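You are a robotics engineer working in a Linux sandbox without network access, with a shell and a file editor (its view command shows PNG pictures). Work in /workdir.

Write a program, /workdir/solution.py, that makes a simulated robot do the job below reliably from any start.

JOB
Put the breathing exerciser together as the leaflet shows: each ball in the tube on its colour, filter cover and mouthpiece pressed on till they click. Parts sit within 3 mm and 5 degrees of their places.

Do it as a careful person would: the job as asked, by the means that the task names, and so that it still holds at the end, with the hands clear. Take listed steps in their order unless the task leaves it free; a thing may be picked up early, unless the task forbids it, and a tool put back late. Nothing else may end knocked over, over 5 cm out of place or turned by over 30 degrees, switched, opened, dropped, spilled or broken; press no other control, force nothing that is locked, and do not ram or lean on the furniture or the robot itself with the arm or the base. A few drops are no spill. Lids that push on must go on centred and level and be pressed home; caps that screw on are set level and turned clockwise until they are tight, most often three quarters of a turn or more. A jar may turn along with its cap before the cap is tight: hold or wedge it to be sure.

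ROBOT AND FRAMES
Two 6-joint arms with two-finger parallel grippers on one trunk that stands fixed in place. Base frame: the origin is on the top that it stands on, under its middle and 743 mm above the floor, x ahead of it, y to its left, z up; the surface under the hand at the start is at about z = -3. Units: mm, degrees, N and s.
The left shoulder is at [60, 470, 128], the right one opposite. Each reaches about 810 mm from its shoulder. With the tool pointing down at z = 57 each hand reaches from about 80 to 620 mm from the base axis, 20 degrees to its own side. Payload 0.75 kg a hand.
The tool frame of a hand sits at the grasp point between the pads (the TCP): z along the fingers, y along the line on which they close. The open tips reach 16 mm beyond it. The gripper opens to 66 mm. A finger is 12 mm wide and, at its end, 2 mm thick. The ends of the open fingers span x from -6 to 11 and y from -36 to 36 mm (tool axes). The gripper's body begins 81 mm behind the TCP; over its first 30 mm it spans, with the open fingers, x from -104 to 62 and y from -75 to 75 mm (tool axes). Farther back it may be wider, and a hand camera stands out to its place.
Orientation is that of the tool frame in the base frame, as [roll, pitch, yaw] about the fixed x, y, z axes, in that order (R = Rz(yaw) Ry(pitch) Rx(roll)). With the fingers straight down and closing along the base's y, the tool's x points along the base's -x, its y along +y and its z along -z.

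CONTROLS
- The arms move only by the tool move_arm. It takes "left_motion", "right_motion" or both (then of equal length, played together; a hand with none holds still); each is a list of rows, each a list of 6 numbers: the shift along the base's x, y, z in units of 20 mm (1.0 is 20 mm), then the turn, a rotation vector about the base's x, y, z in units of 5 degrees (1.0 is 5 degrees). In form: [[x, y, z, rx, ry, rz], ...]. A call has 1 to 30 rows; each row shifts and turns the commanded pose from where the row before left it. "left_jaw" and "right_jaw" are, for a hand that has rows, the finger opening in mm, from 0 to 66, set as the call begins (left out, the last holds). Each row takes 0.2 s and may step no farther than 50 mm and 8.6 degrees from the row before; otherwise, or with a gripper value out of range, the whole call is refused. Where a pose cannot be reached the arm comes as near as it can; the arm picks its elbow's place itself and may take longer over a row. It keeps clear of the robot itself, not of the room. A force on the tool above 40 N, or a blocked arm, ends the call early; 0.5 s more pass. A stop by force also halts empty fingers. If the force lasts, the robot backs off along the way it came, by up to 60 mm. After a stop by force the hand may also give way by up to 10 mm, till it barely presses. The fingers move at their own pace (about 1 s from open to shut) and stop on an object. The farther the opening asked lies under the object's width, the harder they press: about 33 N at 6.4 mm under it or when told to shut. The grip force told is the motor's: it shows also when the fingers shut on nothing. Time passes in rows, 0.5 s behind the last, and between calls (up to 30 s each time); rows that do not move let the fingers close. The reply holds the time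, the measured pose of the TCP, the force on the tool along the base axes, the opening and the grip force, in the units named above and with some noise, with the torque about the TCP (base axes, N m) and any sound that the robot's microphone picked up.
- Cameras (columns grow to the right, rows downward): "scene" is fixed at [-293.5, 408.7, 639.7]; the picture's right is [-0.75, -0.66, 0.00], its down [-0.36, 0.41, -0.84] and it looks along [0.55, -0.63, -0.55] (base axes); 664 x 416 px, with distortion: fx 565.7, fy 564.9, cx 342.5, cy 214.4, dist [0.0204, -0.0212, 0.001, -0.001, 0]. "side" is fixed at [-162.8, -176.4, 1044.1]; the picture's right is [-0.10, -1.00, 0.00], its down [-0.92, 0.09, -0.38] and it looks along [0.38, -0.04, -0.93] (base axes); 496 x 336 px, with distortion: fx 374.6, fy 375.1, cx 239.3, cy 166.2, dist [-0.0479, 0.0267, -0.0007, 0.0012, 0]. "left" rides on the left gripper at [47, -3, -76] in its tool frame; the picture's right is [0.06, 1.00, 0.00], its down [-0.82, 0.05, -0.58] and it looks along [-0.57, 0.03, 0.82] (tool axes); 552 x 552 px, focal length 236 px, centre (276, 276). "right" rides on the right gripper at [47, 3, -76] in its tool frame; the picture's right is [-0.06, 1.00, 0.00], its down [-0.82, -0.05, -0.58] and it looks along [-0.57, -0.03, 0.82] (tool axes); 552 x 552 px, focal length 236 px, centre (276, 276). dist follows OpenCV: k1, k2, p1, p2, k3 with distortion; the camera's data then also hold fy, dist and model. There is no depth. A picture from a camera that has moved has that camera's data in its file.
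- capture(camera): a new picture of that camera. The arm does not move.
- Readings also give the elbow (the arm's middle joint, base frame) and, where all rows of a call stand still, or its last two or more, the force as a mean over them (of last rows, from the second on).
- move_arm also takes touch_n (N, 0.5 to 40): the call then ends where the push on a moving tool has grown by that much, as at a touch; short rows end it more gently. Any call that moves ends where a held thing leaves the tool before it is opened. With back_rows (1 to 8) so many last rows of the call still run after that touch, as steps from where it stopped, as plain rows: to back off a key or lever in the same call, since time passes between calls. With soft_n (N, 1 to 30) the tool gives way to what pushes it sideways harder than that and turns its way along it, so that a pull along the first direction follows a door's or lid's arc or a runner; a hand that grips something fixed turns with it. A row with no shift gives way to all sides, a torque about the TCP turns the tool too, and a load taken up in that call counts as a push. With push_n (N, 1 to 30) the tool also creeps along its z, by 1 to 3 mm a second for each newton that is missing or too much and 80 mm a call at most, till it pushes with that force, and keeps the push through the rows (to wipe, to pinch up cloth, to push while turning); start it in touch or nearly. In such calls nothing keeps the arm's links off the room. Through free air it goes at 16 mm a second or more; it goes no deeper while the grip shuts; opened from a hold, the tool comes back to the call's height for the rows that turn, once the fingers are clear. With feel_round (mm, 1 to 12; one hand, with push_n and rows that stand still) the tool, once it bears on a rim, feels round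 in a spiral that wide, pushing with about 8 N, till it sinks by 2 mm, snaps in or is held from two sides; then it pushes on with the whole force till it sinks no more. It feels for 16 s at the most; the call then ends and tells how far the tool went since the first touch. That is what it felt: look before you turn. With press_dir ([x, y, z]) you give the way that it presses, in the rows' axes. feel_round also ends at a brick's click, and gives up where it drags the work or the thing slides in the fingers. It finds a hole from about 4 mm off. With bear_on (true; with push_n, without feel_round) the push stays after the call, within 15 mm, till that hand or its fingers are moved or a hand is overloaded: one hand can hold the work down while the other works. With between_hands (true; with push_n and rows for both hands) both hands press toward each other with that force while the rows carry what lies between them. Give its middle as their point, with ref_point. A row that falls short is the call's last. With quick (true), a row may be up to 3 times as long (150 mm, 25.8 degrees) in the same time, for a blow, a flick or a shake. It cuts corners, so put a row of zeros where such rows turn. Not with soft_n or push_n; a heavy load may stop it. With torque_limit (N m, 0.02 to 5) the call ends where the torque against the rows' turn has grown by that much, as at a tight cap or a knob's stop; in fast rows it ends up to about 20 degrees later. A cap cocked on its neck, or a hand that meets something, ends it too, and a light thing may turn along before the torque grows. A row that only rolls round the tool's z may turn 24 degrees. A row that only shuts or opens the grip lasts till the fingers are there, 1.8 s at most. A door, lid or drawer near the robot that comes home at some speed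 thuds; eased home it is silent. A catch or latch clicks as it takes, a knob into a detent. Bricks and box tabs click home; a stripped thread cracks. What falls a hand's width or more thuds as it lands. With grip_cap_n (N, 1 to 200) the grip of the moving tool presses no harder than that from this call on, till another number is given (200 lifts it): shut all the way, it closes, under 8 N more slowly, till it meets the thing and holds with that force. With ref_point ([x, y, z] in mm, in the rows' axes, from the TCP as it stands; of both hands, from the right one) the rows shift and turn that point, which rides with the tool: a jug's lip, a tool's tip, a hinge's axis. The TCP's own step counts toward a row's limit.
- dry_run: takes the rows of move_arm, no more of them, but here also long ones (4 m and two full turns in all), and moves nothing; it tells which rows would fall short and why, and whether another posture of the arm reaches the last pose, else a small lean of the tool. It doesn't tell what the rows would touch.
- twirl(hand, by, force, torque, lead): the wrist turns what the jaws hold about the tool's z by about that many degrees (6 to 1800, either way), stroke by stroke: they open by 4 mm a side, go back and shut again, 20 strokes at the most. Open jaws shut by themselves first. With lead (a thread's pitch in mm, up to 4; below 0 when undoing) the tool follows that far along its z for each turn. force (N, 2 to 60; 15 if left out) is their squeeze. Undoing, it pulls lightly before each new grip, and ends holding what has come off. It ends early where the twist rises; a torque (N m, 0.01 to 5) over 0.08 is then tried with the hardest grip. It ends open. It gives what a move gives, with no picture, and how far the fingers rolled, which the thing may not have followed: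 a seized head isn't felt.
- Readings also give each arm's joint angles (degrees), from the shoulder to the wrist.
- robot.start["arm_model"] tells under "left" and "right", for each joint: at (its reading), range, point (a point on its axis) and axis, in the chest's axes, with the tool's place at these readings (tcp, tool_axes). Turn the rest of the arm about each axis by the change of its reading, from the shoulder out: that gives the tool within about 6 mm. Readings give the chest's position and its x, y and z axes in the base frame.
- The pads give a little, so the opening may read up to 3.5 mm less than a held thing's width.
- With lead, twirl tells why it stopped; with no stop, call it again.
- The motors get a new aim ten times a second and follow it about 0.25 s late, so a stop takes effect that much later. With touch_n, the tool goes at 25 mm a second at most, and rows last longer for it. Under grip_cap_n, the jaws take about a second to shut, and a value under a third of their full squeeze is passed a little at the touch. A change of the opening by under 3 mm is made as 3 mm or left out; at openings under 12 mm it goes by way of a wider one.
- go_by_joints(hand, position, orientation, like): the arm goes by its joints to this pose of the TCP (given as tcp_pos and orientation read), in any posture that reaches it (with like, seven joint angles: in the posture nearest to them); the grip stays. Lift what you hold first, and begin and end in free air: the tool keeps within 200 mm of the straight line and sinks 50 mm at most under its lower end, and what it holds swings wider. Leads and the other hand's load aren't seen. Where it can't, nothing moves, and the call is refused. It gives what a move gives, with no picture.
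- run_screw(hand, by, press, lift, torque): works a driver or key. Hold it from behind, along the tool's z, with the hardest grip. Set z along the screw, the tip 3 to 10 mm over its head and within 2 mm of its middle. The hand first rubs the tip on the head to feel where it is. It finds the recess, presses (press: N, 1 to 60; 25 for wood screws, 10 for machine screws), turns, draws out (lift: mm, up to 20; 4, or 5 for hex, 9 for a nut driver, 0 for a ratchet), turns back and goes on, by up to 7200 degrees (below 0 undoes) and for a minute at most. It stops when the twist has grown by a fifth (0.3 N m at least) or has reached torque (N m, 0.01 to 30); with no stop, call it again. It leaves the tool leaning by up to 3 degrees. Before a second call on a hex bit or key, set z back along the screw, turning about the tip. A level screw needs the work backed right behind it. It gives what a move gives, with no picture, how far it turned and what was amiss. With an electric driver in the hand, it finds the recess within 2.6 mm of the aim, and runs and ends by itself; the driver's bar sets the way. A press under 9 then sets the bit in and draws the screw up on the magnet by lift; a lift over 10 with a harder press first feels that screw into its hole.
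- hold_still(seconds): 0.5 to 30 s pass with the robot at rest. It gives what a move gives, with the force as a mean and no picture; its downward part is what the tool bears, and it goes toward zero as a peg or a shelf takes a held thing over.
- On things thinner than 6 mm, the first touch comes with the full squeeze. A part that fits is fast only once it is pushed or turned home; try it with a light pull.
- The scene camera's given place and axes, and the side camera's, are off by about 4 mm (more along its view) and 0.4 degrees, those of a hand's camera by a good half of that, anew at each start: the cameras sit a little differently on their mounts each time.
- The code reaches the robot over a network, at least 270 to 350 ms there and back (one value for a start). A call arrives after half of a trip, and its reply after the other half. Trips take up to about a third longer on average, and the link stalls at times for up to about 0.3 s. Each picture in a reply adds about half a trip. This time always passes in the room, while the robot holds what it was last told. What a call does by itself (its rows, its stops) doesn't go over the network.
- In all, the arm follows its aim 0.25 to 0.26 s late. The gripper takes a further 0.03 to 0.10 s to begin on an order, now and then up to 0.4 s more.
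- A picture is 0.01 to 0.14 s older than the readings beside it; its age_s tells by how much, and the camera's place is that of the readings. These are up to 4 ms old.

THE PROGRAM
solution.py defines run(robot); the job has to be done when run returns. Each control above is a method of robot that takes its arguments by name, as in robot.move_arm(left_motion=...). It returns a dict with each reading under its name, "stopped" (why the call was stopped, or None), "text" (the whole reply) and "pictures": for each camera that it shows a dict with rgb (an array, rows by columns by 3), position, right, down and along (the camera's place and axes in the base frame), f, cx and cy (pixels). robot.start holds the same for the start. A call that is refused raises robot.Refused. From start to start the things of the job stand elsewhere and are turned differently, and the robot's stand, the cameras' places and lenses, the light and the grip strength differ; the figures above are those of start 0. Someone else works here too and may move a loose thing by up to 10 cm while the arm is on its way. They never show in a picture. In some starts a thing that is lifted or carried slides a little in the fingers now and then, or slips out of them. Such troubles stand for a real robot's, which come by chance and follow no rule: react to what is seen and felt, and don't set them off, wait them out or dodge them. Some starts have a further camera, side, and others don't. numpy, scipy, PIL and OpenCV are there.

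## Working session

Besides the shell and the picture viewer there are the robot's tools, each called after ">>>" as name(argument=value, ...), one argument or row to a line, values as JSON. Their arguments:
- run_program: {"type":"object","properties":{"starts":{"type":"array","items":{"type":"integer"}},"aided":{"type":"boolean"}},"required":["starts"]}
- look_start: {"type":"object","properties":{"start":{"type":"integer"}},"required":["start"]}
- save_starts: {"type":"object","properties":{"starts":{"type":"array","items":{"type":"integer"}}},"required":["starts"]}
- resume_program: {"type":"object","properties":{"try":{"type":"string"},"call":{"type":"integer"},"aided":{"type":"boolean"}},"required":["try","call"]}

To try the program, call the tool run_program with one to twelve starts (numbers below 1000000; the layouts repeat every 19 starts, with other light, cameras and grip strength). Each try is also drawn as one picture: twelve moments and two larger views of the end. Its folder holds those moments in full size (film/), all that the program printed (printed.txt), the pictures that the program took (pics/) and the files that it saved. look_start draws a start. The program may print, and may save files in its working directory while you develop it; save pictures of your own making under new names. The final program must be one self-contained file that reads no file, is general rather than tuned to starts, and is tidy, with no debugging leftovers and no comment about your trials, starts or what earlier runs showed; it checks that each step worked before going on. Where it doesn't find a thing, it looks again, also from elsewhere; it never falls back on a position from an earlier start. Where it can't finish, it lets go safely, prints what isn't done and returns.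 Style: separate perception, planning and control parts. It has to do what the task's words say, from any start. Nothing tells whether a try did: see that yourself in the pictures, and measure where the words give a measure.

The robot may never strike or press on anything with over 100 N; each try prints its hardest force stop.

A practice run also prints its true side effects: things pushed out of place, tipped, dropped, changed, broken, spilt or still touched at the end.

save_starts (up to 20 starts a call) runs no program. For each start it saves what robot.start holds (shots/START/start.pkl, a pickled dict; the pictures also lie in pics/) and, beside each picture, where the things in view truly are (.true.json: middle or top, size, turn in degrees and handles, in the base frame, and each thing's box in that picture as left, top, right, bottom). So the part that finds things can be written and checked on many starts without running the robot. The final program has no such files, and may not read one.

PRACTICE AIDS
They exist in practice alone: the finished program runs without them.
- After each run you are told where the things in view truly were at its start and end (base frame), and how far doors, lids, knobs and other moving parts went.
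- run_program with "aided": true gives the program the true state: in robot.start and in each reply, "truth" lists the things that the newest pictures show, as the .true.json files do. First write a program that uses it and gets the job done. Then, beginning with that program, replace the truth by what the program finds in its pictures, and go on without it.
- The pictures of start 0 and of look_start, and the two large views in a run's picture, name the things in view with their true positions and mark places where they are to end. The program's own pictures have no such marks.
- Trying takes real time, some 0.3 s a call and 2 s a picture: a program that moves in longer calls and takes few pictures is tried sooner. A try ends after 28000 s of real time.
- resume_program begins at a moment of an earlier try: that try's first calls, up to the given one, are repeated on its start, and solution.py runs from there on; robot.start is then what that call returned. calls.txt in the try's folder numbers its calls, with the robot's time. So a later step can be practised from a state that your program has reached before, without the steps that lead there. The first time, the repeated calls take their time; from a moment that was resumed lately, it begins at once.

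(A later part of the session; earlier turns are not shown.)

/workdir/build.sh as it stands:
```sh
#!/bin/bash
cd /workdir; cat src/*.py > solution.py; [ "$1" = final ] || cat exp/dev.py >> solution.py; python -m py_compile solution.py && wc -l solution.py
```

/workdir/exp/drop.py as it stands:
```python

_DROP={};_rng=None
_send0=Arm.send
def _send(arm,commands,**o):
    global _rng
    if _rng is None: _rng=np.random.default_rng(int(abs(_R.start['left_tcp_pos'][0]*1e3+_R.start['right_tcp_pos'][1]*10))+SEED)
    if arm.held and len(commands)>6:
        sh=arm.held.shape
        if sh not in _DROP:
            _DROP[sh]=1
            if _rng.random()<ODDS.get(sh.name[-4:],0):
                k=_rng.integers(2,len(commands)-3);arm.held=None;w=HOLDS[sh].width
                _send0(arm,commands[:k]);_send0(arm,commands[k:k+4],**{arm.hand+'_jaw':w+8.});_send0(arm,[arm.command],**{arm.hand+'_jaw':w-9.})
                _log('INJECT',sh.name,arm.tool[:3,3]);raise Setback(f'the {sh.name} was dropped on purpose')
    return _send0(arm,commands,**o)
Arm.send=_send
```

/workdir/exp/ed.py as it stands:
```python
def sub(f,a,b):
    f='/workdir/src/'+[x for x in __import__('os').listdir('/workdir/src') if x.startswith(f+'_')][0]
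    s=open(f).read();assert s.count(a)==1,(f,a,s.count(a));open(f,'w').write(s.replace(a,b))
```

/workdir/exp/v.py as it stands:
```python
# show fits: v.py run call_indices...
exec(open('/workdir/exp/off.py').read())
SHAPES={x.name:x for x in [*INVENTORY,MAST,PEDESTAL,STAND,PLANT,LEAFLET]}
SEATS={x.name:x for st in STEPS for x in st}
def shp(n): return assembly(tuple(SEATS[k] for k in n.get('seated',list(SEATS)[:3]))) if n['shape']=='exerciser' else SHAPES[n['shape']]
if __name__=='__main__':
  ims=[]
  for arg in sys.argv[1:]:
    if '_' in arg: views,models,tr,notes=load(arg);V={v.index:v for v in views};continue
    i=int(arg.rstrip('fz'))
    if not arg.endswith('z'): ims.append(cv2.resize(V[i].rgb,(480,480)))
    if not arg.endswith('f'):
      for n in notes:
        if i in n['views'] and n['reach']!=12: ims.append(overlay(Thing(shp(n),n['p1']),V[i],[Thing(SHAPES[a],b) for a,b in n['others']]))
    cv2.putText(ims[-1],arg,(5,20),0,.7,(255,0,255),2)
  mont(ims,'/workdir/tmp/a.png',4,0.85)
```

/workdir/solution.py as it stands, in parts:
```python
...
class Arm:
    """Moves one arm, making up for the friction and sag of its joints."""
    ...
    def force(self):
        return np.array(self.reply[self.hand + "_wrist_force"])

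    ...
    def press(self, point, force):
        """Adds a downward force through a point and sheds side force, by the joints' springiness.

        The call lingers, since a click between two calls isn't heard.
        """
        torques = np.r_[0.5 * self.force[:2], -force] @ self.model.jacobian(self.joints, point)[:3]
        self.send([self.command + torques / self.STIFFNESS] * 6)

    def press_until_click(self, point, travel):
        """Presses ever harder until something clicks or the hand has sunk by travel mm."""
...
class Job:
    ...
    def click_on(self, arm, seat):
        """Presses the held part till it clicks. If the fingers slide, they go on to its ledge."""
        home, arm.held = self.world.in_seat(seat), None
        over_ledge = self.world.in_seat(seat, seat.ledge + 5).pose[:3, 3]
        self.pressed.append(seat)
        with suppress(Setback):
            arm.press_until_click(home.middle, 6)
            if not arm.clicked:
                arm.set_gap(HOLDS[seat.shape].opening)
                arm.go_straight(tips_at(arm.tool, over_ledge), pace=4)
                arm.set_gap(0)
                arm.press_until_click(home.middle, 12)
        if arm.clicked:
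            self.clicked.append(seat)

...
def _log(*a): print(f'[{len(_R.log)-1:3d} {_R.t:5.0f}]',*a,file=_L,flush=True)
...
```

>>> run_program(
  starts=[80,35,1916,3800,45,82],
  aided=true,
)

```text
start 80: the program ran to its end; ended at 812 s after 514 calls; force stops 0; side effects: none; picture: runs/026_start80/film.png
truly, at the start (base frame, mm): exerciser base middle [385.0, -65.0, 5.0], turned -96.0 degrees; clear tube middle [274.0, 14.0, 42.0], turned 1.0 degrees; red ball middle [531.0, 5.0, 2.0], turned 149.0 degrees; clear tube middle [502.0, -73.0, 42.0], turned -23.0 degrees; yellow ball middle [370.0, 179.0, 2.0], turned 155.0 degrees; clear tube middle [371.0, 93.0, 42.0], turned -68.0 degrees; green ball middle [636.0, 152.0, 2.0], turned 46.0 degrees; top bridge middle [522.0, -450.0, 3.0], turned 58.0 degrees; filter middle [460.0, -144.0, 4.0], turned -123.0 degrees; filter cover middle [331.0, -275.0, 14.0], turned -90.0 degrees; mouthpiece middle [222.0, -145.0, 5.0], turned -169.0 degrees; drying board middle [491.0, 176.0, 3.0], turned -95.0 degrees
truly, at the end (base frame, mm): exerciser base middle [385.0, -66.0, 5.0], turned -96.0 degrees; clear tube middle [392.0, -81.0, 54.0], turned 5.0 degrees; red ball middle [400.0, 9.0, 14.0], turned 128.0 degrees; clear tube middle [397.0, -36.0, 54.0], turned 31.0 degrees; yellow ball middle [396.0, -36.0, 14.0], turned 103.0 degrees; clear tube middle [401.0, 8.0, 54.0], turned -63.0 degrees; green ball middle [391.0, -81.0, 14.0], turned -147.0 degrees; top bridge middle [396.0, -36.0, 105.0], turned 85.0 degrees; filter middle [386.0, -144.0, 16.0], turned -144.0 degrees; filter cover middle [386.0, -144.0, 26.0], turned -8.0 degrees; mouthpiece middle [386.0, -144.0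, 57.0], turned -86.0 degrees
Looking again: the filter cover isn't home.
Looking again: the mouthpiece isn't home.
The exerciser is put together.

start 35: the program ran to its end; ended at 853 s after 540 calls; force stops 0; side effects: none; picture: runs/026_start35/film.png
truly, at the start (base frame, mm): exerciser base middle [254.0, 40.0, 12.0], turned -180.0 degrees; clear tube middle [539.0, 403.0, 13.0], turned 166.0 degrees; red ball middle [491.0, 96.0, 9.0], turned 0.0 degrees; clear tube middle [298.0, 281.0, 49.0], turned -49.0 degrees; yellow ball middle [378.0, 119.0, 9.0], turned 121.0 degrees; clear tube middle [355.0, 280.0, 49.0], turned 122.0 degrees; green ball middle [342.0, 162.0, 9.0], turned 12.0 degrees; top bridge middle [269.0, -342.0, 10.0], turned 135.0 degrees; filter middle [262.0, -229.0, 11.0], turned -48.0 degrees; filter cover middle [106.0, -55.0, 21.0], turned 31.0 degrees; mouthpiece middle [347.0, -111.0, 12.0], turned -118.0 degrees; drying board middle [494.0, 251.0, 10.0], turned -104.0 degrees; exerciser leaflet middle [647.0, 60.0, 131.0], turned -103.0 degrees
truly, at the end (base frame, mm): exerciser base middle [254.0, 41.0, 12.0], turned 180.0 degrees; clear tube middle [284.0, 32.0, 61.0], turned -150.0 degrees; red ball middle [329.0, 32.0, 21.0], turned 61.0 degrees; clear tube middle [330.0, 32.0, 61.0], turned -60.0 degrees; yellow ball middle [284.0, 32.0, 21.0], turned 93.0 degrees; clear tube middle [239.0, 33.0, 61.0], turned 69.0 degrees; green ball middle [239.0, 32.0, 21.0], turned 61.0 degrees; top bridge middle [284.0, 33.0, 112.0], turned 0.0 degrees; filter middle [176.0, 33.0, 23.0], turned -84.0 degrees; filter cover middle [176.0, 33.0, 33.0], turned 163.0 degrees; mouthpiece middle [176.0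, 33.0, 65.0], turned -115.0 degrees; drying board middle [494.0, 251.0, 10.0], turned -104.0 degrees
Looking again: the mouthpiece isn't home.
Looking again: the mouthpiece isn't home.
The exerciser is put together.

start 1916: the program ran to its end; ended at 823 s after 537 calls; force stops 0; side effects: none; picture: runs/026_start1916/film.png
truly, at the start (base frame, mm): exerciser base middle [254.0, 40.0, 10.0], turned -180.0 degrees; clear tube middle [539.0, 403.0, 11.0], turned 166.0 degrees; red ball middle [491.0, 96.0, 7.0], turned 0.0 degrees; clear tube middle [298.0, 281.0, 47.0], turned -49.0 degrees; yellow ball middle [378.0, 119.0, 7.0], turned 121.0 degrees; clear tube middle [355.0, 280.0, 47.0], turned 122.0 degrees; green ball middle [342.0, 162.0, 7.0], turned 12.0 degrees; top bridge middle [270.0, -342.0, 8.0], turned 135.0 degrees; filter middle [262.0, -229.0, 9.0], turned -48.0 degrees; filter cover middle [106.0, -55.0, 19.0], turned 31.0 degrees; mouthpiece middle [347.0, -110.0, 10.0], turned -118.0 degrees; drying board middle [494.0, 251.0, 8.0], turned -104.0 degrees; exerciser leaflet middle [646.0, 60.0, 130.0], turned -103.0 degrees
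truly, at the end (base frame, mm): exerciser base middle [254.0, 39.0, 10.0], turned -180.0 degrees; clear tube middle [284.0, 31.0, 59.0], turned -165.0 degrees; red ball middle [330.0, 32.0, 19.0], turned 64.0 degrees; clear tube middle [329.0, 31.0, 59.0], turned -58.0 degrees; yellow ball middle [284.0, 31.0, 19.0], turned 97.0 degrees; clear tube middle [239.0, 30.0, 59.0], turned 60.0 degrees; green ball middle [239.0, 30.0, 19.0], turned 59.0 degrees; top bridge middle [284.0, 31.0, 110.0], turned 1.0 degrees; filter middle [176.0, 31.0, 21.0], turned -85.0 degrees; filter cover middle [176.0, 30.0, 32.0], turned 176.0 degrees; mouthpiece middle [176.0, 30.0, 63.0], turned -120.0 degrees; drying board middle [494.0, 251.0, 8.0], turned -104.0 degrees
Looking again: the filter cover isn't home.
Looking again: the mouthpiece isn't home.
The exerciser is put together.

start 3800: the program ran to its end; ended at 696 s after 447 calls; force stops 0; side effects: none; picture: runs/026_start3800/film.png
truly, at the start (base frame, mm): exerciser base middle [132.0, -222.0, 5.0], turned 131.0 degrees; clear tube middle [210.0, 105.0, 42.0], turned -156.0 degrees; red ball middle [332.0, -147.0, 2.0], turned -120.0 degrees; clear tube middle [381.0, -153.0, 6.0], turned 3.0 degrees; yellow ball middle [182.0, -21.0, 2.0], turned 44.0 degrees; clear tube middle [313.0, 77.0, 42.0], turned -33.0 degrees; green ball middle [501.0, 13.0, 2.0], turned -59.0 degrees; top bridge middle [219.0, -582.0, 3.0], turned -84.0 degrees; filter middle [274.0, -82.0, 4.0], turned -135.0 degrees; filter cover middle [304.0, -381.0, 14.0], turned 62.0 degrees; mouthpiece middle [341.0, -196.0, 5.0], turned 35.0 degrees; exerciser leaflet middle [544.0, -262.0, 124.0], turned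 -102.0 degrees; pot of basil middle [659.0, 262.0, 117.0], turned -90.0 degrees
truly, at the end (base frame, mm): exerciser base middle [133.0, -223.0, 5.0], turned 131.0 degrees; clear tube middle [117.0, -216.0, 54.0], turned -154.0 degrees; red ball middle [176.0, -284.0, 14.0], turned -97.0 degrees; clear tube middle [147.0, -250.0, 54.0], turned 171.0 degrees; yellow ball middle [146.0, -249.0, 14.0], turned 104.0 degrees; clear tube middle [176.0, -284.0, 54.0], turned -32.0 degrees; green ball middle [117.0, -217.0, 14.0], turned 57.0 degrees; top bridge middle [146.0, -250.0, 105.0], turned 131.0 degrees; filter middle [75.0, -169.0, 16.0], turned 139.0 degrees; filter cover middle [76.0, -169.0, 26.0], turned 180.0 degrees; mouthpiece middle [76.0, -169.0, 57.0], turned 178.0 degrees; exerciser leaflet middle [544.0, -262.0, 124.0], turned -102.0 degrees
The exerciser is put together.

start 45: the program ran to its end; ended at 743 s after 512 calls; force stops 0; side effects: none; picture: runs/026_start45/film.png
truly, at the start (base frame, mm): exerciser base middle [239.0, 115.0, 13.0], turned -168.0 degrees; clear tube middle [275.0, 387.0, 58.0], turned -81.0 degrees; red ball middle [523.0, 483.0, 10.0], turned 18.0 degrees; clear tube middle [452.0, 452.0, 50.0], turned -130.0 degrees; yellow ball middle [389.0, 263.0, 10.0], turned 176.0 degrees; clear tube middle [390.0, 132.0, 50.0], turned -60.0 degrees; green ball middle [367.0, 206.0, 10.0], turned 27.0 degrees; top bridge middle [256.0, -304.0, 11.0], turned -3.0 degrees; filter middle [366.0, -85.0, 12.0], turned -35.0 degrees; filter cover middle [496.0, -141.0, 22.0], turned 105.0 degrees; mouthpiece middle [469.0, -70.0, 13.0], turned -97.0 degrees; drying board middle [277.0,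 390.0, 11.0], turned -83.0 degrees; pot of basil middle [497.0, 682.0, 125.0], turned -67.0 degrees; exerciser leaflet middle [585.0, 157.0, 132.0], turned -79.0 degrees
truly, at the end (base frame, mm): exerciser base middle [240.0, 115.0, 13.0], turned -169.0 degrees; clear tube middle [227.0, 104.0, 62.0], turned -125.0 degrees; red ball middle [314.0, 120.0, 22.0], turned 57.0 degrees; clear tube middle [271.0, 113.0, 62.0], turned -147.0 degrees; yellow ball middle [271.0, 112.0, 22.0], turned -99.0 degrees; clear tube middle [315.0, 121.0, 62.0], turned -41.0 degrees; green ball middle [226.0, 104.0, 22.0], turned 22.0 degrees; top bridge middle [271.0, 112.0, 113.0], turned -169.0 degrees; filter middle [165.0, 91.0, 24.0], turned -63.0 degrees; filter cover middle [165.0, 92.0, 34.0], turned 62.0 degrees; mouthpiece middle [165.0, 91.0, 66.0], turned -81.0 degrees; drying board middle [277.0, 390.0, 11.0], turned -83.0 degrees; pot of basil middle [497.0, 682.0, 125.0], turned -67.0 degrees
Looking again: the filter cover isn't home.
The exerciser is put together.

start 82: the program ran to its end; ended at 961 s after 638 calls; force stops 0; side effects: none; picture: runs/026_start82/film.png
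truly, at the start (base frame, mm): exerciser base middle [404.0, 62.0, 4.0], turned 64.0 degrees; clear tube middle [221.0, 238.0, 41.0], turned -86.0 degrees; red ball middle [240.0, 412.0, 1.0], turned -49.0 degrees; clear tube middle [430.0, 458.0, 5.0], turned -9.0 degrees; yellow ball middle [250.0, 148.0, 1.0], turned 135.0 degrees; clear tube middle [587.0, 329.0, 41.0], turned 72.0 degrees; green ball middle [372.0, 222.0, 9.0], turned 116.0 degrees; top bridge middle [443.0, -272.0, 2.0], turned 100.0 degrees; filter middle [150.0, -347.0, 3.0], turned 84.0 degrees; filter cover middle [339.0, -241.0, 13.0], turned 159.0 degrees; mouthpiece middle [248.0, -120.0, 4.0], turned -59.0 degrees; drying board middle [432.0, 291.0, 2.0], turned -98.0 degrees; exerciser leaflet middle [592.0, 15.0, 124.0], turned -98.0 degrees
truly, at the end (base frame, mm): exerciser base middle [404.0, 62.0, 4.0], turned 63.0 degrees; clear tube middle [404.0, 79.0, 53.0], turned -82.0 degrees; red ball middle [364.0, 0.0, 13.0], turned -156.0 degrees; clear tube middle [384.0, 39.0, 53.0], turned 65.0 degrees; yellow ball middle [383.0, 38.0, 13.0], turned 95.0 degrees; clear tube middle [363.0, -1.0, 53.0], turned 32.0 degrees; green ball middle [405.0, 79.0, 13.0], turned 28.0 degrees; top bridge middle [384.0, 39.0, 104.0], turned 63.0 degrees; filter middle [432.0, 135.0, 15.0], turned 94.0 degrees; filter cover middle [433.0, 135.0, 26.0], turned 166.0 degrees; mouthpiece middle [433.0, 135.0, 57.0], turned -98.0 degrees; drying board middle [432.0, 291.0, 2.0], turned -98.0 degrees
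Looking again: the filter isn't where it was.
Looking again: the filter cover isn't home.
The exerciser is put together.
```

```bash
cd /workdir && python exp/wrench.py 026; for s in 80 35 1916 3800 45 82; do echo == $s; grep "PUC\|snap\|SETBACK\|PUSH mouth\|PUSH filter c\|PICK mouth\|PICK filter c" runs/026_start$s/dev.txt | cut -c1-110; done; grep -B6 -A3 "filter isn't where" runs/026_start82/dev.txt | cut -c1-230
```

```text
026_start1916   Fz  11 Frad -2.3 Ftan  0.2 Mrad    4 Mtan   39 | Fz  17 Frad -0.8 Ftan  0.9 Mrad  -84 Mtan  119
026_start35     Fz  14 Frad -1.0 Ftan -0.8 Mrad   24 Mtan  201 | Fz  19 Frad  2.1 Ftan  0.5 Mrad  -36 Mtan   66
026_start3800   Fz  17 Frad  0.1 Ftan -0.5 Mrad -126 Mtan  209 | Fz  12 Frad  0.4 Ftan  2.1 Mrad -184 Mtan   88
026_start45     Fz  16 Frad -0.2 Ftan -0.2 Mrad  133 Mtan   30 | Fz  17 Frad  1.6 Ftan  0.1 Mrad   14 Mtan   16
026_start80     Fz  13 Frad  3.3 Ftan  0.1 Mrad   26 Mtan   50 | Fz  18 Frad -2.8 Ftan  1.0 Mrad  -62 Mtan -308
026_start82     Fz  21 Frad -3.9 Ftan -0.9 Mrad  -28 Mtan -187 | Fz  15 Frad  0.9 Ftan -0.1 Mrad   23 Mtan  124
== 80
[337   535] PICK filter cover right cost 1.7 [ 337.6 -275.4   21.5] -> [ 390.6 -143.7   33.7] tilt 20 20 held 
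[373   583]   PUSH filter cover True short 0.1 [-0.2 -0.4] 14
[373   583] PUC filter cover round 1 travel 6 skipped
[376   589] PUC filter cover round 1 travel 12 skipped
[389   609] SETBACK the filter cover isn't home
[401   629] PICK filter cover right cost 1.9 [ 390.4 -143.7   35.8] -> [ 391.  -143.6   34. ] tilt 21 20 held 
[411   644] PUC filter cover round 2 travel 6 
[415   652]   TEXT ['heard: snap']
[419   657] PICK mouthpiece right cost 3.0 [ 228.  -145.5   12.8] -> [ 390.5 -143.5   64.7] tilt 43 50 held [-
[456   710]   PUSH mouthpiece True short 4.4 [-0.5 -0.3] 14
[456   710] PUC mouthpiece round 1 travel 6 skipped
[459   715] PUC mouthpiece round 1 travel 12 skipped
[472   737] SETBACK the mouthpiece isn't home
[484   757] PICK mouthpiece right cost 0.9 [ 392.3 -144.    69.1] -> [ 392.8 -143.5   64.8] tilt 10 10 held [1
[493   771] PUC mouthpiece round 2 travel 6 
[499   783]   TEXT ['heard: snap']
== 35
[354   543] PICK filter cover left cost 2.0 [109.3 -57.2  22.3] -> [178.4  31.3  32.3] tilt 20 20 held [10.2  
[388   591]   TEXT ['heard: snap']
[392   596]   PUSH filter cover True short 4.0 [ 1.2 -0.7] 18
[392   596] PUC filter cover round 1 travel 6 skipped
[396   606] PICK mouthpiece right cost 4.1 [ 351.4 -107.7   14. ] -> [178.8  29.6  66.1] tilt 53 40 held [-19.
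[430   656]   PUSH mouthpiece True short 4.6 [-0.8 -0.6] 16
[430   656] PUC mouthpiece round 1 travel 6 skipped
[433   662] PUC mouthpiece round 1 travel 12 skipped
[446   685] SETBACK the mouthpiece isn't home
[459   711] PICK mouthpiece left cost 1.1 [178.5  31.3  69.3] -> [178.2  31.7  63.6] tilt 9 10 held [10.   0. 
[468   723] PUC mouthpiece round 2 travel 6 skipped
[471   729] PUC mouthpiece round 2 travel 12 
[495   771] SETBACK the mouthpiece isn't home
[507   792] PICK mouthpiece left cost 1.0 [178.4  33.1  70.7] -> [178.4  32.9  66.8] tilt 9 10 held [10.   0. 
[518   810] PUC mouthpiece round 3 travel 6 
[525   825]   TEXT ['heard: snap']
== 1916
[351   525] PICK filter cover left cost 2.1 [109.3 -54.4  22.2] -> [177.9  31.6  35.2] tilt 20 20 held [10.2  
[393   578]   PUSH filter cover True short 1.3 [-0.  -0.5] 12
[393   578] PUC filter cover round 1 travel 6 skipped
[396   584] PUC filter cover round 1 travel 12 skipped
[409   604] SETBACK the filter cover isn't home
[421   628] PICK filter cover left cost 2.1 [177.9  31.5  34.8] -> [178.1  31.5  33.4] tilt 21 20 held [10.2  
[430   642] PUC filter cover round 2 travel 6 skipped
[433   647] PUC filter cover round 2 travel 12 
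[440   662]   TEXT ['heard: snap']
[445   672] PICK mouthpiece right cost 4.6 [ 351.5 -108.2   11.7] -> [179.   29.4  64.2] tilt 53 40 held [-12.
[476   716]   PUSH mouthpiece True short 4.9 [-0.9  0.2] 13
[476   716] PUC mouthpiece round 1 travel 6 skipped
[479   721] PUC mouthpiece round 1 travel 12 skipped
[492   745] SETBACK the mouthpiece isn't home
[505   771] PICK mouthpiece left cost 1.0 [177.7  29.8  71.8] -> [177.6  30.9  66.7] tilt 10 10 held [10.   0.
[514   783] PUC mouthpiece round 2 travel 6 skipped
[517   788] PUC mouthpiece round 2 travel 12 
[522   798]   TEXT ['heard: snap']
== 3800
[340   521] PICK filter cover right cost 1.8 [ 312.5 -382.1   22.2] -> [  84.1 -170.1   32.7] tilt 20 20 held 
[376   573]   PUSH filter cover True short 2.0 [-0.7 -0.6] 15
[376   573] PUC filter cover round 1 travel 6 skipped
[379   578] PUC filter cover round 1 travel 12 
[387   595]   TEXT ['heard: snap']
[391   600] PICK mouthpiece right cost 3.4 [ 349.8 -197.1   13.2] -> [  83.9 -170.4   63.6] tilt 23 70 held [2
[426   654]   PUSH mouthpiece True short 1.8 [ 0.6 -0. ] 13
[426   654] PUC mouthpiece round 1 travel 6 skipped
[429   659] PUC mouthpiece round 1 travel 12 
[432   665]   TEXT ['heard: snap']
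== 45
[361   515] PICK filter cover right cost 2.1 [ 495.5 -139.5   21.8] -> [166.2  91.7  33.2] tilt 10 10 held [ 7
[397   558]   PUSH filter cover True short 4.0 [-0.4 -0.2] 13
[397   558] PUC filter cover round 1 travel 6 skipped
[400   564] PUC filter cover round 1 travel 12 skipped
[414   588] SETBACK the filter cover isn't home
[426   605] PICK filter cover left cost 2.0 [165.8  91.7  36.3] -> [165.7  92.   34.4] tilt 20 20 held [10.2  
[437   621] PUC filter cover round 2 travel 6 skipped
[440   626] PUC filter cover round 2 travel 12 
[448   642]   TEXT ['heard: snap']
[453   651] PICK mouthpiece right cost 4.1 [469.7 -68.9  13.5] -> [166.   93.4  64.4] tilt 23 70 held [27.2  0
[495   707]   TEXT ['heard: snap']
[497   708]   PUSH mouthpiece True short -0.0 [-0.1  0.8] 19
[497   708] PUC mouthpiece round 1 travel 6 skipped
== 82
[375   566] SETBACK the filter isn't where it was
[442   658] PICK filter cover right cost 2.6 [ 340.9 -239.5   20.5] -> [170. -40.  22.] tilt 0 0 held [ 3.7  0
[465   691] PICK filter cover left cost 1.6 [170. -40.  22.] -> [433.  136.   32.7] tilt 20 20 held [10.2  0. 
[500   735]   PUSH filter cover True short 1.5 [ 0.2 -0.6] 13
[500   735] PUC filter cover round 1 travel 6 skipped
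[503   740] PUC filter cover round 1 travel 12 skipped
[516   761] SETBACK the filter cover isn't home
[528   778] PICK filter cover left cost 2.0 [433.7 135.8  35.3] -> [433.6 135.7  33.2] tilt 20 20 held [10.2  
[537   792] PUC filter cover round 2 travel 6 
[548   813] PUC filter cover round 2 travel 12 
[558   833]   TEXT ['heard: snap']
[563   848] PICK mouthpiece right cost 4.6 [ 249.8 -121.1   10.1] -> [170. -40.  25.] tilt 53 40 held [-12.4  
[587   887] PICK mouthpiece left cost 0.9 [170. -40.  25.] -> [433.9 134.3  63.1] tilt 10 10 held [10.   0.  4
[622   934]   TEXT ['heard: snap']
[624   935]   PUSH mouthpiece True short 0.4 [ 0.5 -0.1] 16
[624   935] PUC mouthpiece round 1 travel 6 skipped
[370   559]   travel right [ 260. -470.  300.] err [ 1.2  0.7  1.1  0.  -0.  -0.1] 0.0s
[370   559] PICK filter left cost 1.5 [170. -40.  12.] -> [433.1 136.9  22.9] tilt 10 10 held [ 7.3 -0.  32.2]
[371   563]   travel left [165.6 -32.3  92. ] err [-0.1 -1.8 -1.3  0.4 -0.3  0.2] 0.0s
[372   564]   gap 39.0 39.2 0.1
[373   564]   fit filter  [169.6 -41.7  11.7] d [-0.4 -1.7 -0.3] [-0.1 -0.1 -5.2] 0.95
[375   566]   fit filter  [171.9 -38.3  12.3] d [2.3 3.4 0.6] [0.  0.  0.5] 0.27
[375   566] SETBACK the filter isn't where it was
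[376   568]   travel left [168.7 -37.5 140. ] err [-0.3  0.9 -1.1 -0.3  0.1 -0. ] 0.0s
[377   570]   gap 66 66.0 0.0
[378   572]   travel left [177.8 -22.1 202.3] err [ 0.1 -0.5  0.1 -0.2 -0.3  0.3] 0.0s
```

```bash
cd /workdir && w(){ awk -F'[][ ]+' -v a=$2 -v b=$3 '$2>=a && $2<=b' runs/$1/dev.txt | cut -c1-150; }; w 026_start35 466 486;  w 026_start35 518 527; echo; w 026_start82 535 561; python exp/v.py 026_start82 373 375 026_start35 $(grep capture runs/026_start35/calls.txt | awk '$1>460 && $1<487{printf "%sf ",$1}')
```

```text
[467   722]   home_in 3 [ 0.4  0.   0.7  0.2 -0.1  0. ]
[468   723]   gap 15 22.8 26.0
[468   723] PUC mouthpiece round 2 travel 6 skipped
[469   725]   gap 39.0 38.9 0.0
[471   729]   gap 0 27.7 32.5
[471   729] PUC mouthpiece round 2 travel 12 
[472   731]     sink/press 3.5 [179.6  32.2  66.6] F [1.1 0.3 4.3] gap 27.7
[473   733]     sink/press 3.5 [179.6  32.3  66.5] F [-0.5 -0.6 10. ] gap 27.7
[474   735]     sink/press 3.5 [179.6  32.3  66.5] F [-0.6  0.1 13.7] gap 27.7
[475   737]     sink/press 3.5 [179.6  32.3  66.5] F [ 1.  -3.8 18.5] gap 27.7
[476   739]     sink/press 3.5 [179.7  32.1  64.8] F [ 0.4 -1.8 20.4] gap 27.7
[477   741]     sink/press 3.5 [179.6  32.2  64.4] F [ 0.2 -3.1 21.9] gap 27.7
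[478   743]     sink/press 3.5 [179.4  31.9  62.5] F [ 1.  -0.8 21.8] gap 27.7
[479   745]     sink/press 3.5 [179.6  32.   60.1] F [-0.5 -1.7 22.5] gap 27.7
[480   747]     sink/press 3.5 [179.6  32.   59.9] F [ 1.  -2.3 25.3] gap 27.7
[481   749]     sink/press 3.5 [179.6  32.   59.8] F [ 0.2 -0.7 34.1] gap 27.7
[483   752]   gap 39.0 38.9 0.0
[485   754]   fit exerciser  [256.4  41.3  63.2] d [ 0.4 -0.3  2.5] [-0.2  0.1 -0.5] 0.75
[485   754]   fit mouthpiece  [177.9  32.3  71.1] d [-0.6  0.2  4.8] [-1.   0.2 -0. ] 0.79
[485   754]   SEEN mouthpiece [-0.7 -0.2  4.8 -1.   0.2 -0. ]
[485   754]   HOME mouthpiece False
[486   758]   travel left [181.3  48.5 199.2] err [ 0.9 -0.  -0.4  0.1  0.1 -0.2] 0.0s
[518   810]   gap 15 22.4 32.5
[518   810] PUC mouthpiece round 3 travel 6 
[519   812]     sink/press 3.5 [180.   32.9  89.5] F [0.8 0.1 4.3] gap 22.4
[520   815]     sink/press 3.5 [180.   33.   89.5] F [ 0.2 -3.6  8.9] gap 22.4
[521   817]     sink/press 3.5 [180.1  32.9  89.4] F [-0.7  0.  14.6] gap 22.4
[522   819]     sink/press 3.5 [180.1  32.9  89.4] F [-1.1  2.1 15.9] gap 22.4
[523   821]     sink/press 3.5 [180.1  32.9  89.3] F [ 1.1  1.1 17.8] gap 22.4
[524   823]     sink/press 3.5 [180.1  33.   89.3] F [ 1.  -1.9 19.4] gap 22.4
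[525   825]   TEXT ['heard: snap']
[525   825]     sink/press 3.5 [180.3  33.4  85.8] F [-0.4 -2.4 19. ] gap 22.4
[527   827]   gap 39.0 39.3 0.1

[536   790]   home_in 3 [-0.2  0.1 -0.7 -0.2  0.1 -0.3]
[537   792]   gap 31 39.0 26.7
[537   792] PUC filter cover round 2 travel 6 
[538   794]     sink/press 3.5 [432.7 134.   38.9] F [1.3 0.9 6. ] gap 39.0
[539   796]     sink/press 3.5 [432.9 134.2  38.7] F [-1.9 -0.1 12.4] gap 39.0
[540   798]     sink/press 3.5 [432.5 134.5  38.6] F [-2.   0.8 13.9] gap 39.0
[541   800]     sink/press 3.5 [432.4 134.7  38.7] F [ 5.  -2.8 17.4] gap 39.0
[542   802]     sink/press 3.5 [432.3 134.8  35.9] F [ 0.  -0.4 17.9] gap 39.0
[543   804]     sink/press 3.5 [432.  134.8  34.1] F [ 2.5 -3.2 18.2] gap 39.0
[544   806]     sink/press 3.5 [432.1 134.5  30.8] F [ 3.8 -3.1 19. ] gap 39.0
[546   808]   gap 55.0 55.0 0.1
[548   813]   gap 0 15.0 33.4
[548   813] PUC filter cover round 2 travel 12 
[549   815]     sink/press 3.5 [434.8 135.2  64. ] F [-2.5  1.2  0.5] gap 15.0
[550   817]     sink/press 3.5 [433.8 135.   63.5] F [ 1.4 -0.7 -0.3] gap 14.8
[551   819]     sink/press 3.5 [433.4 135.4  63.5] F [-1.   0.2  0.3] gap 14.8
[552   821]     sink/press 3.5 [433.3 135.4  63.5] F [ 1.9 -1.2  2.5] gap 14.8
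[553   823]     sink/press 3.5 [433.3 135.6  63.3] F [-1.7  0.2  5.7] gap 14.8
[554   825]     sink/press 3.5 [433.3 135.7  63.2] F [ 3.8 -1.7 10.1] gap 14.8
[555   827]     sink/press 3.5 [433.3 135.8  63.1] F [ 2.4 -2.3 15.2] gap 14.8
[556   829]     sink/press 3.5 [434.1 135.7  63. ] F [ 1.1 -0.3 18.7] gap 14.8
[557   831]     sink/press 3.5 [434.2 135.5  62.3] F [-3.5  2.  20.9] gap 14.8
[558   833]   TEXT ['heard: snap']
[558   833]     sink/press 3.5 [433.8 135.7  61.1] F [ 1.7 -1.9 23.2] gap 14.8
[560   836]   gap 55.0 54.8 0.1
```

View /workdir/tmp/a.png

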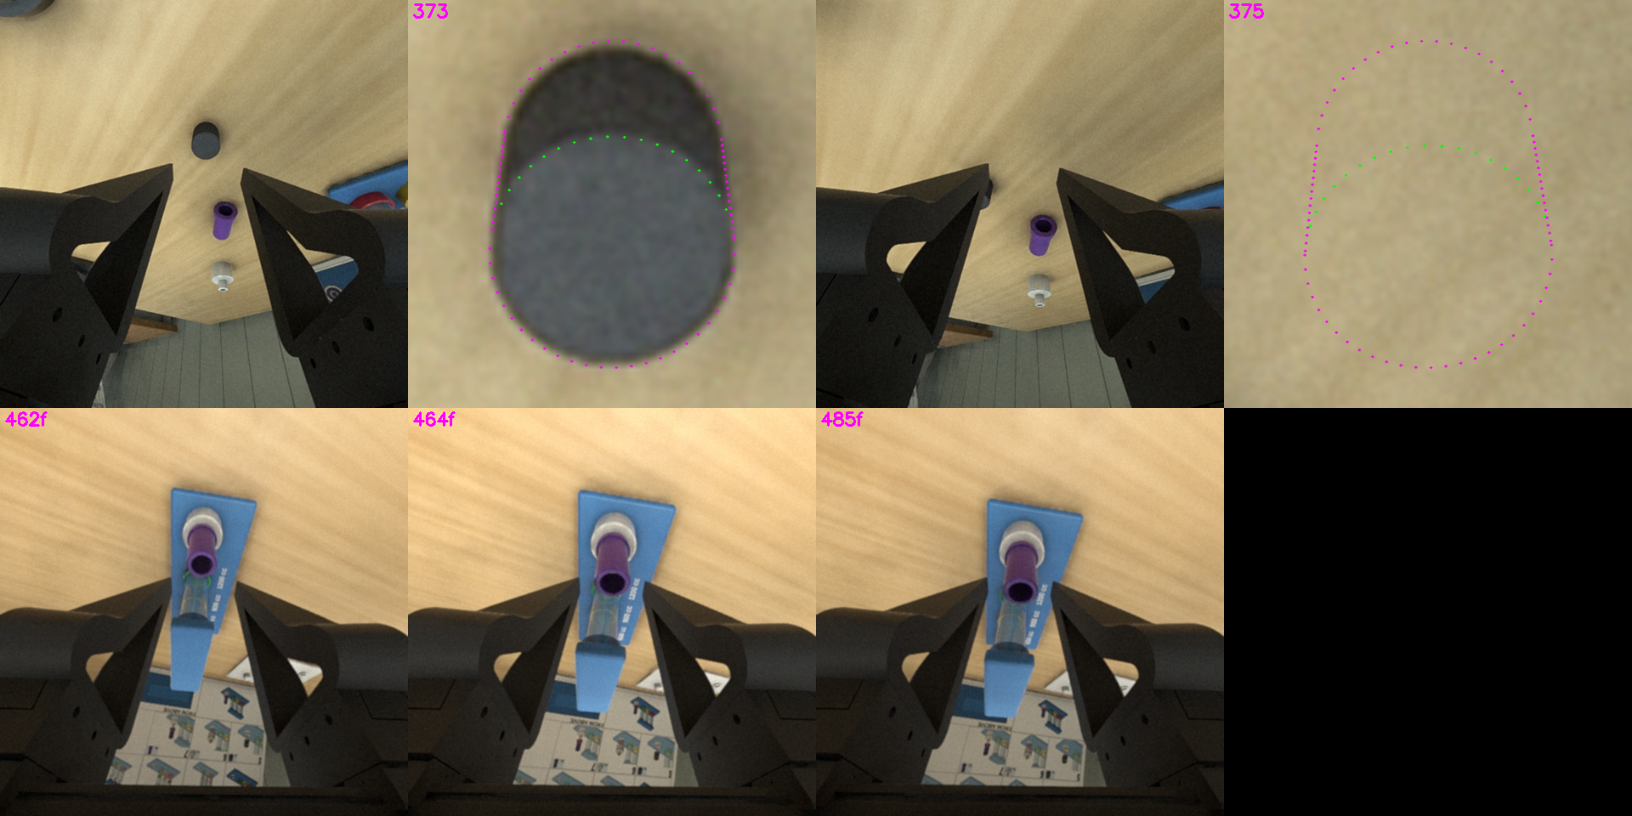

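```bash
cd /workdir && cat > tmp/e.py <<'E'
exec(open('exp/ed.py').read())
sub('k','seat.ledge + 5)','seat.ledge + 9)')
sub('k','press_until_click(home.middle, 12)','press_until_click(home.middle, 14)')
sub('j','0.5 * self.force[:2]','0.3 * self.force[:2]')
E
python tmp/e.py; ./build.sh; cat exp/drop.py >> solution.py; echo "
SEED=1;ODDS=dict(tube=.35,ball=.2,idge=.35,lter=.35,over=.4,iece=.5)" >> solution.py; cat >> solution.py <<'E'
_puc0=Arm.press_until_click
def _puc(arm,point,travel):
    j=_R.job;skip=travel==6 and int(abs(_R.start['left_tcp_pos'][0]*10))%2 and j.pressed.count(j.pressed[-1])==1
    _log('PUC',j.pressed[-1].name,'travel',travel,'skipped' if skip else '')
    if not skip: _puc0(arm,point,travel)
Arm.press_until_click=_puc
E
python -c "import solution"
```

```text
2397 solution.py
```

>>> run_program(
  starts=[5701,5702,5705,5708,5709,5712,5714,5717],
  aided=true,
)

```text
start 5701: the program ran to its end; ended at 795 s after 545 calls; force stops 0; side effects: none; picture: runs/027_start5701/film.png
truly, at the start (base frame, mm): exerciser base middle [254.0, -63.0, 7.0], turned -19.0 degrees; clear tube middle [254.0, 370.0, 44.0], turned -140.0 degrees; red ball middle [232.0, 156.0, 4.0], turned -46.0 degrees; clear tube middle [306.0, 283.0, 44.0], turned -60.0 degrees; yellow ball middle [372.0, 71.0, 4.0], turned 158.0 degrees; clear tube middle [230.0, 262.0, 44.0], turned 172.0 degrees; green ball middle [410.0, 14.0, 4.0], turned 54.0 degrees; top bridge middle [466.0, -92.0, 5.0], turned -145.0 degrees; filter middle [390.0, -223.0, 6.0], turned 136.0 degrees; filter cover middle [256.0, -257.0, 16.0], turned 135.0 degrees; mouthpiece middle [317.0, -362.0, 7.0], turned 61.0 degrees; exerciser leaflet middle [657.0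, 36.0, 127.0], turned -93.0 degrees; drying board middle [471.0, 295.0, 5.0], turned -93.0 degrees
truly, at the end (base frame, mm): exerciser base middle [255.0, -60.0, 7.0], turned -17.0 degrees; clear tube middle [229.0, -43.0, 56.0], turned -121.0 degrees; red ball middle [186.0, -30.0, 16.0], turned -15.0 degrees; clear tube middle [272.0, -56.0, 56.0], turned -80.0 degrees; yellow ball middle [228.0, -44.0, 16.0], turned 179.0 degrees; clear tube middle [186.0, -30.0, 56.0], turned 133.0 degrees; green ball middle [272.0, -56.0, 16.0], turned -2.0 degrees; top bridge middle [229.0, -43.0, 107.0], turned 163.0 degrees; filter middle [332.0, -74.0, 18.0], turned 165.0 degrees; filter cover middle [332.0, -75.0, 28.0], turned -72.0 degrees; mouthpiece middle [332.0, -75.0, 59.0], turned -39.0 degrees; drying board middle [471.0, 295.0, 5.0], turned -93.0 degrees
Looking again: the tube was dropped on purpose.
Looking again: the filter was dropped on purpose.
Looking again: the filter cover was dropped on purpose.
The exerciser is put together.

start 5702: the program ran to its end; ended at 951 s after 574 calls; force stops 0; side effects: none; picture: runs/027_start5702/film.png
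truly, at the start (base frame, mm): exerciser base middle [301.0, -96.0, 12.0], turned 13.0 degrees; clear tube middle [338.0, 198.0, 49.0], turned -110.0 degrees; red ball middle [360.0, 348.0, 9.0], turned 20.0 degrees; clear tube middle [237.0, 34.0, 49.0], turned -87.0 degrees; yellow ball middle [614.0, 270.0, 9.0], turned 97.0 degrees; clear tube middle [466.0, 0.0, 49.0], turned 154.0 degrees; green ball middle [360.0, 50.0, 9.0], turned -119.0 degrees; top bridge middle [311.0, -469.0, 10.0], turned -40.0 degrees; filter middle [526.0, -312.0, 11.0], turned -144.0 degrees; filter cover middle [380.0, -272.0, 21.0], turned 7.0 degrees; mouthpiece middle [593.0, -333.0, 13.0], turned 119.0 degrees; drying board middle [450.0, 179.0, 10.0], turned -87.0 degrees; exerciser leaflet middle [667.0, -64.0, 132.0], turned -86.0 degrees
truly, at the end (base frame, mm): exerciser base middle [305.0, -95.0, 12.0], turned 12.0 degrees; clear tube middle [318.0, -84.0, 61.0], turned -87.0 degrees; red ball middle [230.0, -102.0, 21.0], turned -41.0 degrees; clear tube middle [274.0, -93.0, 61.0], turned -97.0 degrees; yellow ball middle [273.0, -93.0, 21.0], turned 27.0 degrees; clear tube middle [230.0, -102.0, 61.0], turned 114.0 degrees; green ball middle [317.0, -84.0, 21.0], turned -129.0 degrees; top bridge middle [274.0, -93.0, 112.0], turned 12.0 degrees; filter middle [380.0, -71.0, 23.0], turned 41.0 degrees; filter cover middle [380.0, -71.0, 34.0], turned 169.0 degrees; mouthpiece middle [380.0, -71.0, 65.0], turned -38.0 degrees; pot of basil middle [632.0, 480.0, 124.0], turned -75.0 degrees
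Looking again: the green ball was dropped on purpose.
Looking again: the yellow ball was dropped on purpose.
Looking again: the filter cover was dropped on purpose.
The exerciser is put together.

start 5705: the program ran to its end; ended at 993 s after 625 calls; force stops 0; side effects: none; picture: runs/027_start5705/film.png
truly, at the start (base frame, mm): exerciser base middle [240.0, 79.0, 10.0], turned -140.0 degrees; clear tube middle [314.0, 293.0, 47.0], turned 29.0 degrees; red ball middle [257.0, 314.0, 7.0], turned 53.0 degrees; clear tube middle [496.0, 403.0, 55.0], turned 123.0 degrees; yellow ball middle [407.0, 89.0, 7.0], turned 105.0 degrees; clear tube middle [485.0, 321.0, 55.0], turned -151.0 degrees; green ball middle [459.0, 176.0, 7.0], turned -55.0 degrees; top bridge middle [299.0, -255.0, 8.0], turned -116.0 degrees; filter middle [427.0, 2.0, 9.0], turned 48.0 degrees; filter cover middle [373.0, -127.0, 19.0], turned 174.0 degrees; mouthpiece middle [176.0, -259.0, 10.0], turned -89.0 degrees; exerciser leaflet middle [588.0, 44.0, 130.0], turned -95.0 degrees; drying board middle [432.0, 339.0, 8.0], turned -98.0 degrees
truly, at the end (base frame, mm): exerciser base middle [239.0, 75.0, 10.0], turned -141.0 degrees; clear tube middle [267.0, 89.0, 59.0], turned -140.0 degrees; red ball middle [302.0, 118.0, 19.0], turned -43.0 degrees; clear tube middle [302.0, 117.0, 59.0], turned 87.0 degrees; yellow ball middle [267.0, 88.0, 19.0], turned 68.0 degrees; clear tube middle [232.0, 59.0, 59.0], turned 156.0 degrees; green ball middle [234.0, 59.0, 19.0], turned 131.0 degrees; top bridge middle [267.0, 89.0, 110.0], turned -141.0 degrees; filter middle [184.0, 20.0, 21.0], turned 103.0 degrees; filter cover middle [183.0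, 20.0, 32.0], turned -138.0 degrees; mouthpiece middle [183.0, 20.0, 63.0], turned 125.0 degrees; drying board middle [432.0, 339.0, 8.0], turned -98.0 degrees
Looking again: the tube was dropped on purpose.
Looking again: the green ball was dropped on purpose.
Looking again: the filter was dropped on purpose.
Looking again: the mouthpiece was dropped on purpose.
The exerciser is put together.

start 5708: the program ran to its end; ended at 1039 s after 656 calls; force stops 0; side effects: none; picture: runs/027_start5708/film.png
truly, at the start (base frame, mm): exerciser base middle [245.0, -44.0, 13.0], turned 83.0 degrees; clear tube middle [407.0, 268.0, 58.0], turned -42.0 degrees; red ball middle [172.0, 251.0, 10.0], turned 53.0 degrees; clear tube middle [425.0, 34.0, 13.0], turned -180.0 degrees; yellow ball middle [365.0, -184.0, 10.0], turned -15.0 degrees; clear tube middle [397.0, -16.0, 50.0], turned -11.0 degrees; green ball middle [403.0, 322.0, 10.0], turned 66.0 degrees; top bridge middle [194.0, -348.0, 11.0], turned 103.0 degrees; filter middle [445.0, -256.0, 12.0], turned -123.0 degrees; filter cover middle [580.0, -287.0, 22.0], turned 140.0 degrees; mouthpiece middle [389.0, -68.0, 13.0], turned -174.0 degrees; drying board middle [443.0, 185.0, 11.0], turned -92.0 degrees; exerciser leaflet middle [626.0, -25.0, 132.0], turned -91.0 degrees; pot of basil middle [636.0, 494.0, 125.0], turned -79.0 degrees
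truly, at the end (base frame, mm): exerciser base middle [246.0, -44.0, 13.0], turned 83.0 degrees; clear tube middle [240.0, -28.0, 62.0], turned -86.0 degrees; red ball middle [228.0, -119.0, 22.0], turned 28.0 degrees; clear tube middle [235.0, -73.0, 62.0], turned -125.0 degrees; yellow ball middle [235.0, -74.0, 22.0], turned 23.0 degrees; clear tube middle [229.0, -118.0, 62.0], turned 11.0 degrees; green ball middle [240.0, -29.0, 22.0], turned 55.0 degrees; top bridge middle [234.0, -73.0, 113.0], turned 82.0 degrees; filter cover middle [248.0, 34.0, 34.0], turned -49.0 degrees; mouthpiece middle [248.0, 34.0, 66.0], turned 54.0 degrees
Looking again: the mouthpiece was dropped on purpose.
Not done: the filter cover was put on, but doesn't show in its place.

start 5709: the program ran to its end; ended at 901 s after 546 calls; force stops 0; side effects: none; picture: runs/027_start5709/film.png
truly, at the start (base frame, mm): exerciser base middle [358.0, -60.0, 8.0], turned -163.0 degrees; clear tube middle [193.0, 178.0, 45.0], turned -179.0 degrees; red ball middle [303.0, 138.0, 5.0], turned 176.0 degrees; clear tube middle [88.0, 199.0, 45.0], turned 151.0 degrees; yellow ball middle [165.0, -48.0, 5.0], turned -46.0 degrees; clear tube middle [119.0, 30.0, 45.0], turned -66.0 degrees; green ball middle [250.0, 31.0, 5.0], turned -95.0 degrees; top bridge middle [483.0, -312.0, 6.0], turned 71.0 degrees; filter middle [360.0, 110.0, 7.0], turned -59.0 degrees; filter cover middle [320.0, -198.0, 17.0], turned 86.0 degrees; mouthpiece middle [391.0, -161.0, 8.0], turned -142.0 degrees; exerciser leaflet middle [581.0, 51.0, 128.0], turned -85.0 degrees; drying board middle [362.0, 284.0, 6.0], turned -85.0 degrees
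truly, at the end (base frame, mm): exerciser base middle [357.0, -62.0, 8.0], turned -162.0 degrees; clear tube middle [431.0, -46.0, 57.0], turned 144.0 degrees; red ball middle [431.0, -45.0, 17.0], turned -173.0 degrees; clear tube middle [345.0, -74.0, 57.0], turned 172.0 degrees; yellow ball middle [389.0, -60.0, 17.0], turned -83.0 degrees; clear tube middle [388.0, -60.0, 57.0], turned -177.0 degrees; green ball middle [345.0, -73.0, 17.0], turned -150.0 degrees; top bridge middle [388.0, -60.0, 108.0], turned 17.0 degrees; filter middle [285.0, -94.0, 19.0], turned -60.0 degrees; filter cover middle [285.0, -94.0, 30.0], turned 110.0 degrees; mouthpiece middle [285.0, -94.0, 61.0], turned 20.0 degrees; drying board middle [362.0, 284.0, 6.0], turned -85.0 degrees
Looking again: the tube was dropped on purpose.
Looking again: the mouthpiece was dropped on purpose.
Not done: the tube on red was put on, but doesn't show in its place.

start 5712: the program ran to its end; ended at 1200 s after 651 calls; force stops 0; side effects: none; picture: runs/027_start5712/film.png
truly, at the start (base frame, mm): exerciser base middle [222.0, -45.0, 11.0], turned -148.0 degrees; clear tube middle [298.0, 422.0, 48.0], turned 59.0 degrees; red ball middle [234.0, 284.0, 8.0], turned 105.0 degrees; clear tube middle [225.0, 84.0, 48.0], turned -59.0 degrees; yellow ball middle [465.0, 212.0, 8.0], turned 83.0 degrees; clear tube middle [261.0, 168.0, 48.0], turned 77.0 degrees; green ball middle [439.0, -12.0, 8.0], turned 140.0 degrees; top bridge middle [351.0, -148.0, 9.0], turned -152.0 degrees; filter middle [448.0, -103.0, 10.0], turned -28.0 degrees; filter cover middle [296.0, -355.0, 20.0], turned 22.0 degrees; mouthpiece middle [441.0, -383.0, 11.0], turned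 -161.0 degrees; drying board middle [355.0, 250.0, 9.0], turned -76.0 degrees; exerciser leaflet middle [595.0, -48.0, 131.0], turned -76.0 degrees
truly, at the end (base frame, mm): exerciser base middle [223.0, -46.0, 11.0], turned -149.0 degrees; clear tube middle [215.0, -60.0, 60.0], turned 8.0 degrees; red ball middle [132.0, 383.0, 8.0], turned 105.0 degrees; clear tube middle [292.0, -14.0, 60.0], turned -42.0 degrees; yellow ball middle [253.0, -37.0, 20.0], turned -38.0 degrees; clear tube middle [253.0, -37.0, 60.0], turned 38.0 degrees; green ball middle [214.0, -61.0, 20.0], turned 109.0 degrees; top bridge middle [351.0, -148.0, 9.0], turned -152.0 degrees; filter middle [448.0, -103.0, 10.0], turned -28.0 degrees; filter cover middle [296.0, -355.0, 20.0], turned 22.0 degrees; mouthpiece middle [441.0, -383.0, 11.0], turned -161.0 degrees; pot of basil middle [477.0, 581.0, 123.0], turned -64.0 degrees; drying board middle [355.0, 250.0, 9.0], turned -76.0 degrees
Looking again: the tube was dropped on purpose.
Not done: the red ball isn't in its place; the bridge isn't in its place; the filter isn't in its place; the filter cover isn't in its place; the mouthpiece isn't in its place.

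start 5714: the program ran to its end; ended at 800 s after 516 calls; force stops 0; side effects: none; picture: runs/027_start5714/film.png
truly, at the start (base frame, mm): exerciser base middle [177.0, -57.0, 4.0], turned -172.0 degrees; clear tube middle [370.0, -57.0, 41.0], turned 125.0 degrees; red ball middle [562.0, 198.0, 1.0], turned 2.0 degrees; clear tube middle [358.0, 338.0, 41.0], turned 108.0 degrees; yellow ball middle [224.0, 228.0, 1.0], turned -34.0 degrees; clear tube middle [424.0, 349.0, 41.0], turned 29.0 degrees; green ball middle [418.0, 6.0, 1.0], turned -57.0 degrees; top bridge middle [352.0, -371.0, 2.0], turned -8.0 degrees; filter middle [440.0, -80.0, 3.0], turned -152.0 degrees; filter cover middle [312.0, -215.0, 13.0], turned -7.0 degrees; mouthpiece middle [340.0, -501.0, 5.0], turned -3.0 degrees; drying board middle [423.0, 165.0, 2.0], turned -94.0 degrees; exerciser leaflet middle [609.0, -84.0, 124.0], turned -94.0 degrees
truly, at the end (base frame, mm): exerciser base middle [178.0, -56.0, 4.0], turned -172.0 degrees; clear tube middle [253.0, -53.0, 53.0], turned 138.0 degrees; red ball middle [254.0, -53.0, 13.0], turned -66.0 degrees; clear tube middle [164.0, -66.0, 53.0], turned 28.0 degrees; yellow ball middle [209.0, -60.0, 13.0], turned 2.0 degrees; clear tube middle [209.0, -60.0, 53.0], turned 61.0 degrees; green ball middle [163.0, -66.0, 13.0], turned -110.0 degrees; top bridge middle [209.0, -60.0, 104.0], turned 8.0 degrees; filter middle [102.0, -75.0, 15.0], turned 179.0 degrees; filter cover middle [101.0, -75.0, 26.0], turned -92.0 degrees; mouthpiece middle [102.0, -75.0, 58.0], turned -125.0 degrees
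Looking again: the bridge slipped out.
Looking again: the filter was dropped on purpose.
The exerciser is put together.

start 5717: the program ran to its end; ended at 1397 s after 830 calls; force stops 0; side effects: none; picture: runs/027_start5717/film.png
truly, at the start (base frame, mm): exerciser base middle [212.0, -194.0, 3.0], turned -101.0 degrees; clear tube middle [331.0, -120.0, 40.0], turned -177.0 degrees; red ball middle [535.0, 154.0, 0.0], turned -112.0 degrees; clear tube middle [393.0, 76.0, 48.0], turned 161.0 degrees; yellow ball middle [454.0, -221.0, 0.0], turned -84.0 degrees; clear tube middle [174.0, -42.0, 40.0], turned -8.0 degrees; green ball middle [340.0, -61.0, 0.0], turned 11.0 degrees; top bridge middle [443.0, -445.0, 1.0], turned 50.0 degrees; filter middle [385.0, -103.0, 2.0], turned -27.0 degrees; filter cover middle [215.0, -389.0, 12.0], turned -10.0 degrees; mouthpiece middle [376.0, -319.0, 4.0], turned 113.0 degrees; drying board middle [371.0, 147.0, 1.0], turned -78.0 degrees; exerciser leaflet middle [596.0, -117.0, 123.0], turned -87.0 degrees
truly, at the end (base frame, mm): exerciser base middle [212.0, -193.0, 3.0], turned -101.0 degrees; clear tube middle [218.0, -209.0, 52.0], turned -166.0 degrees; red ball middle [236.0, -121.0, 12.0], turned -92.0 degrees; clear tube middle [226.0, -165.0, 52.0], turned -173.0 degrees; yellow ball middle [226.0, -165.0, 12.0], turned -65.0 degrees; clear tube middle [234.0, -121.0, 52.0], turned -21.0 degrees; green ball middle [217.0, -210.0, 12.0], turned 101.0 degrees; top bridge middle [226.0, -165.0, 103.0], turned 79.0 degrees; filter middle [206.0, -271.0, 14.0], turned -20.0 degrees; filter cover middle [205.0, -271.0, 25.0], turned -74.0 degrees; mouthpiece middle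 [164.0, -412.0, 3.0], turned 44.0 degrees; pot of basil middle [573.0, 423.0, 115.0], turned -75.0 degrees
Looking again: the green ball was dropped on purpose.
Looking again: the yellow ball was dropped on purpose.
Looking again: the mouthpiece was dropped on purpose.
Not done: the mouthpiece isn't in its place.
```

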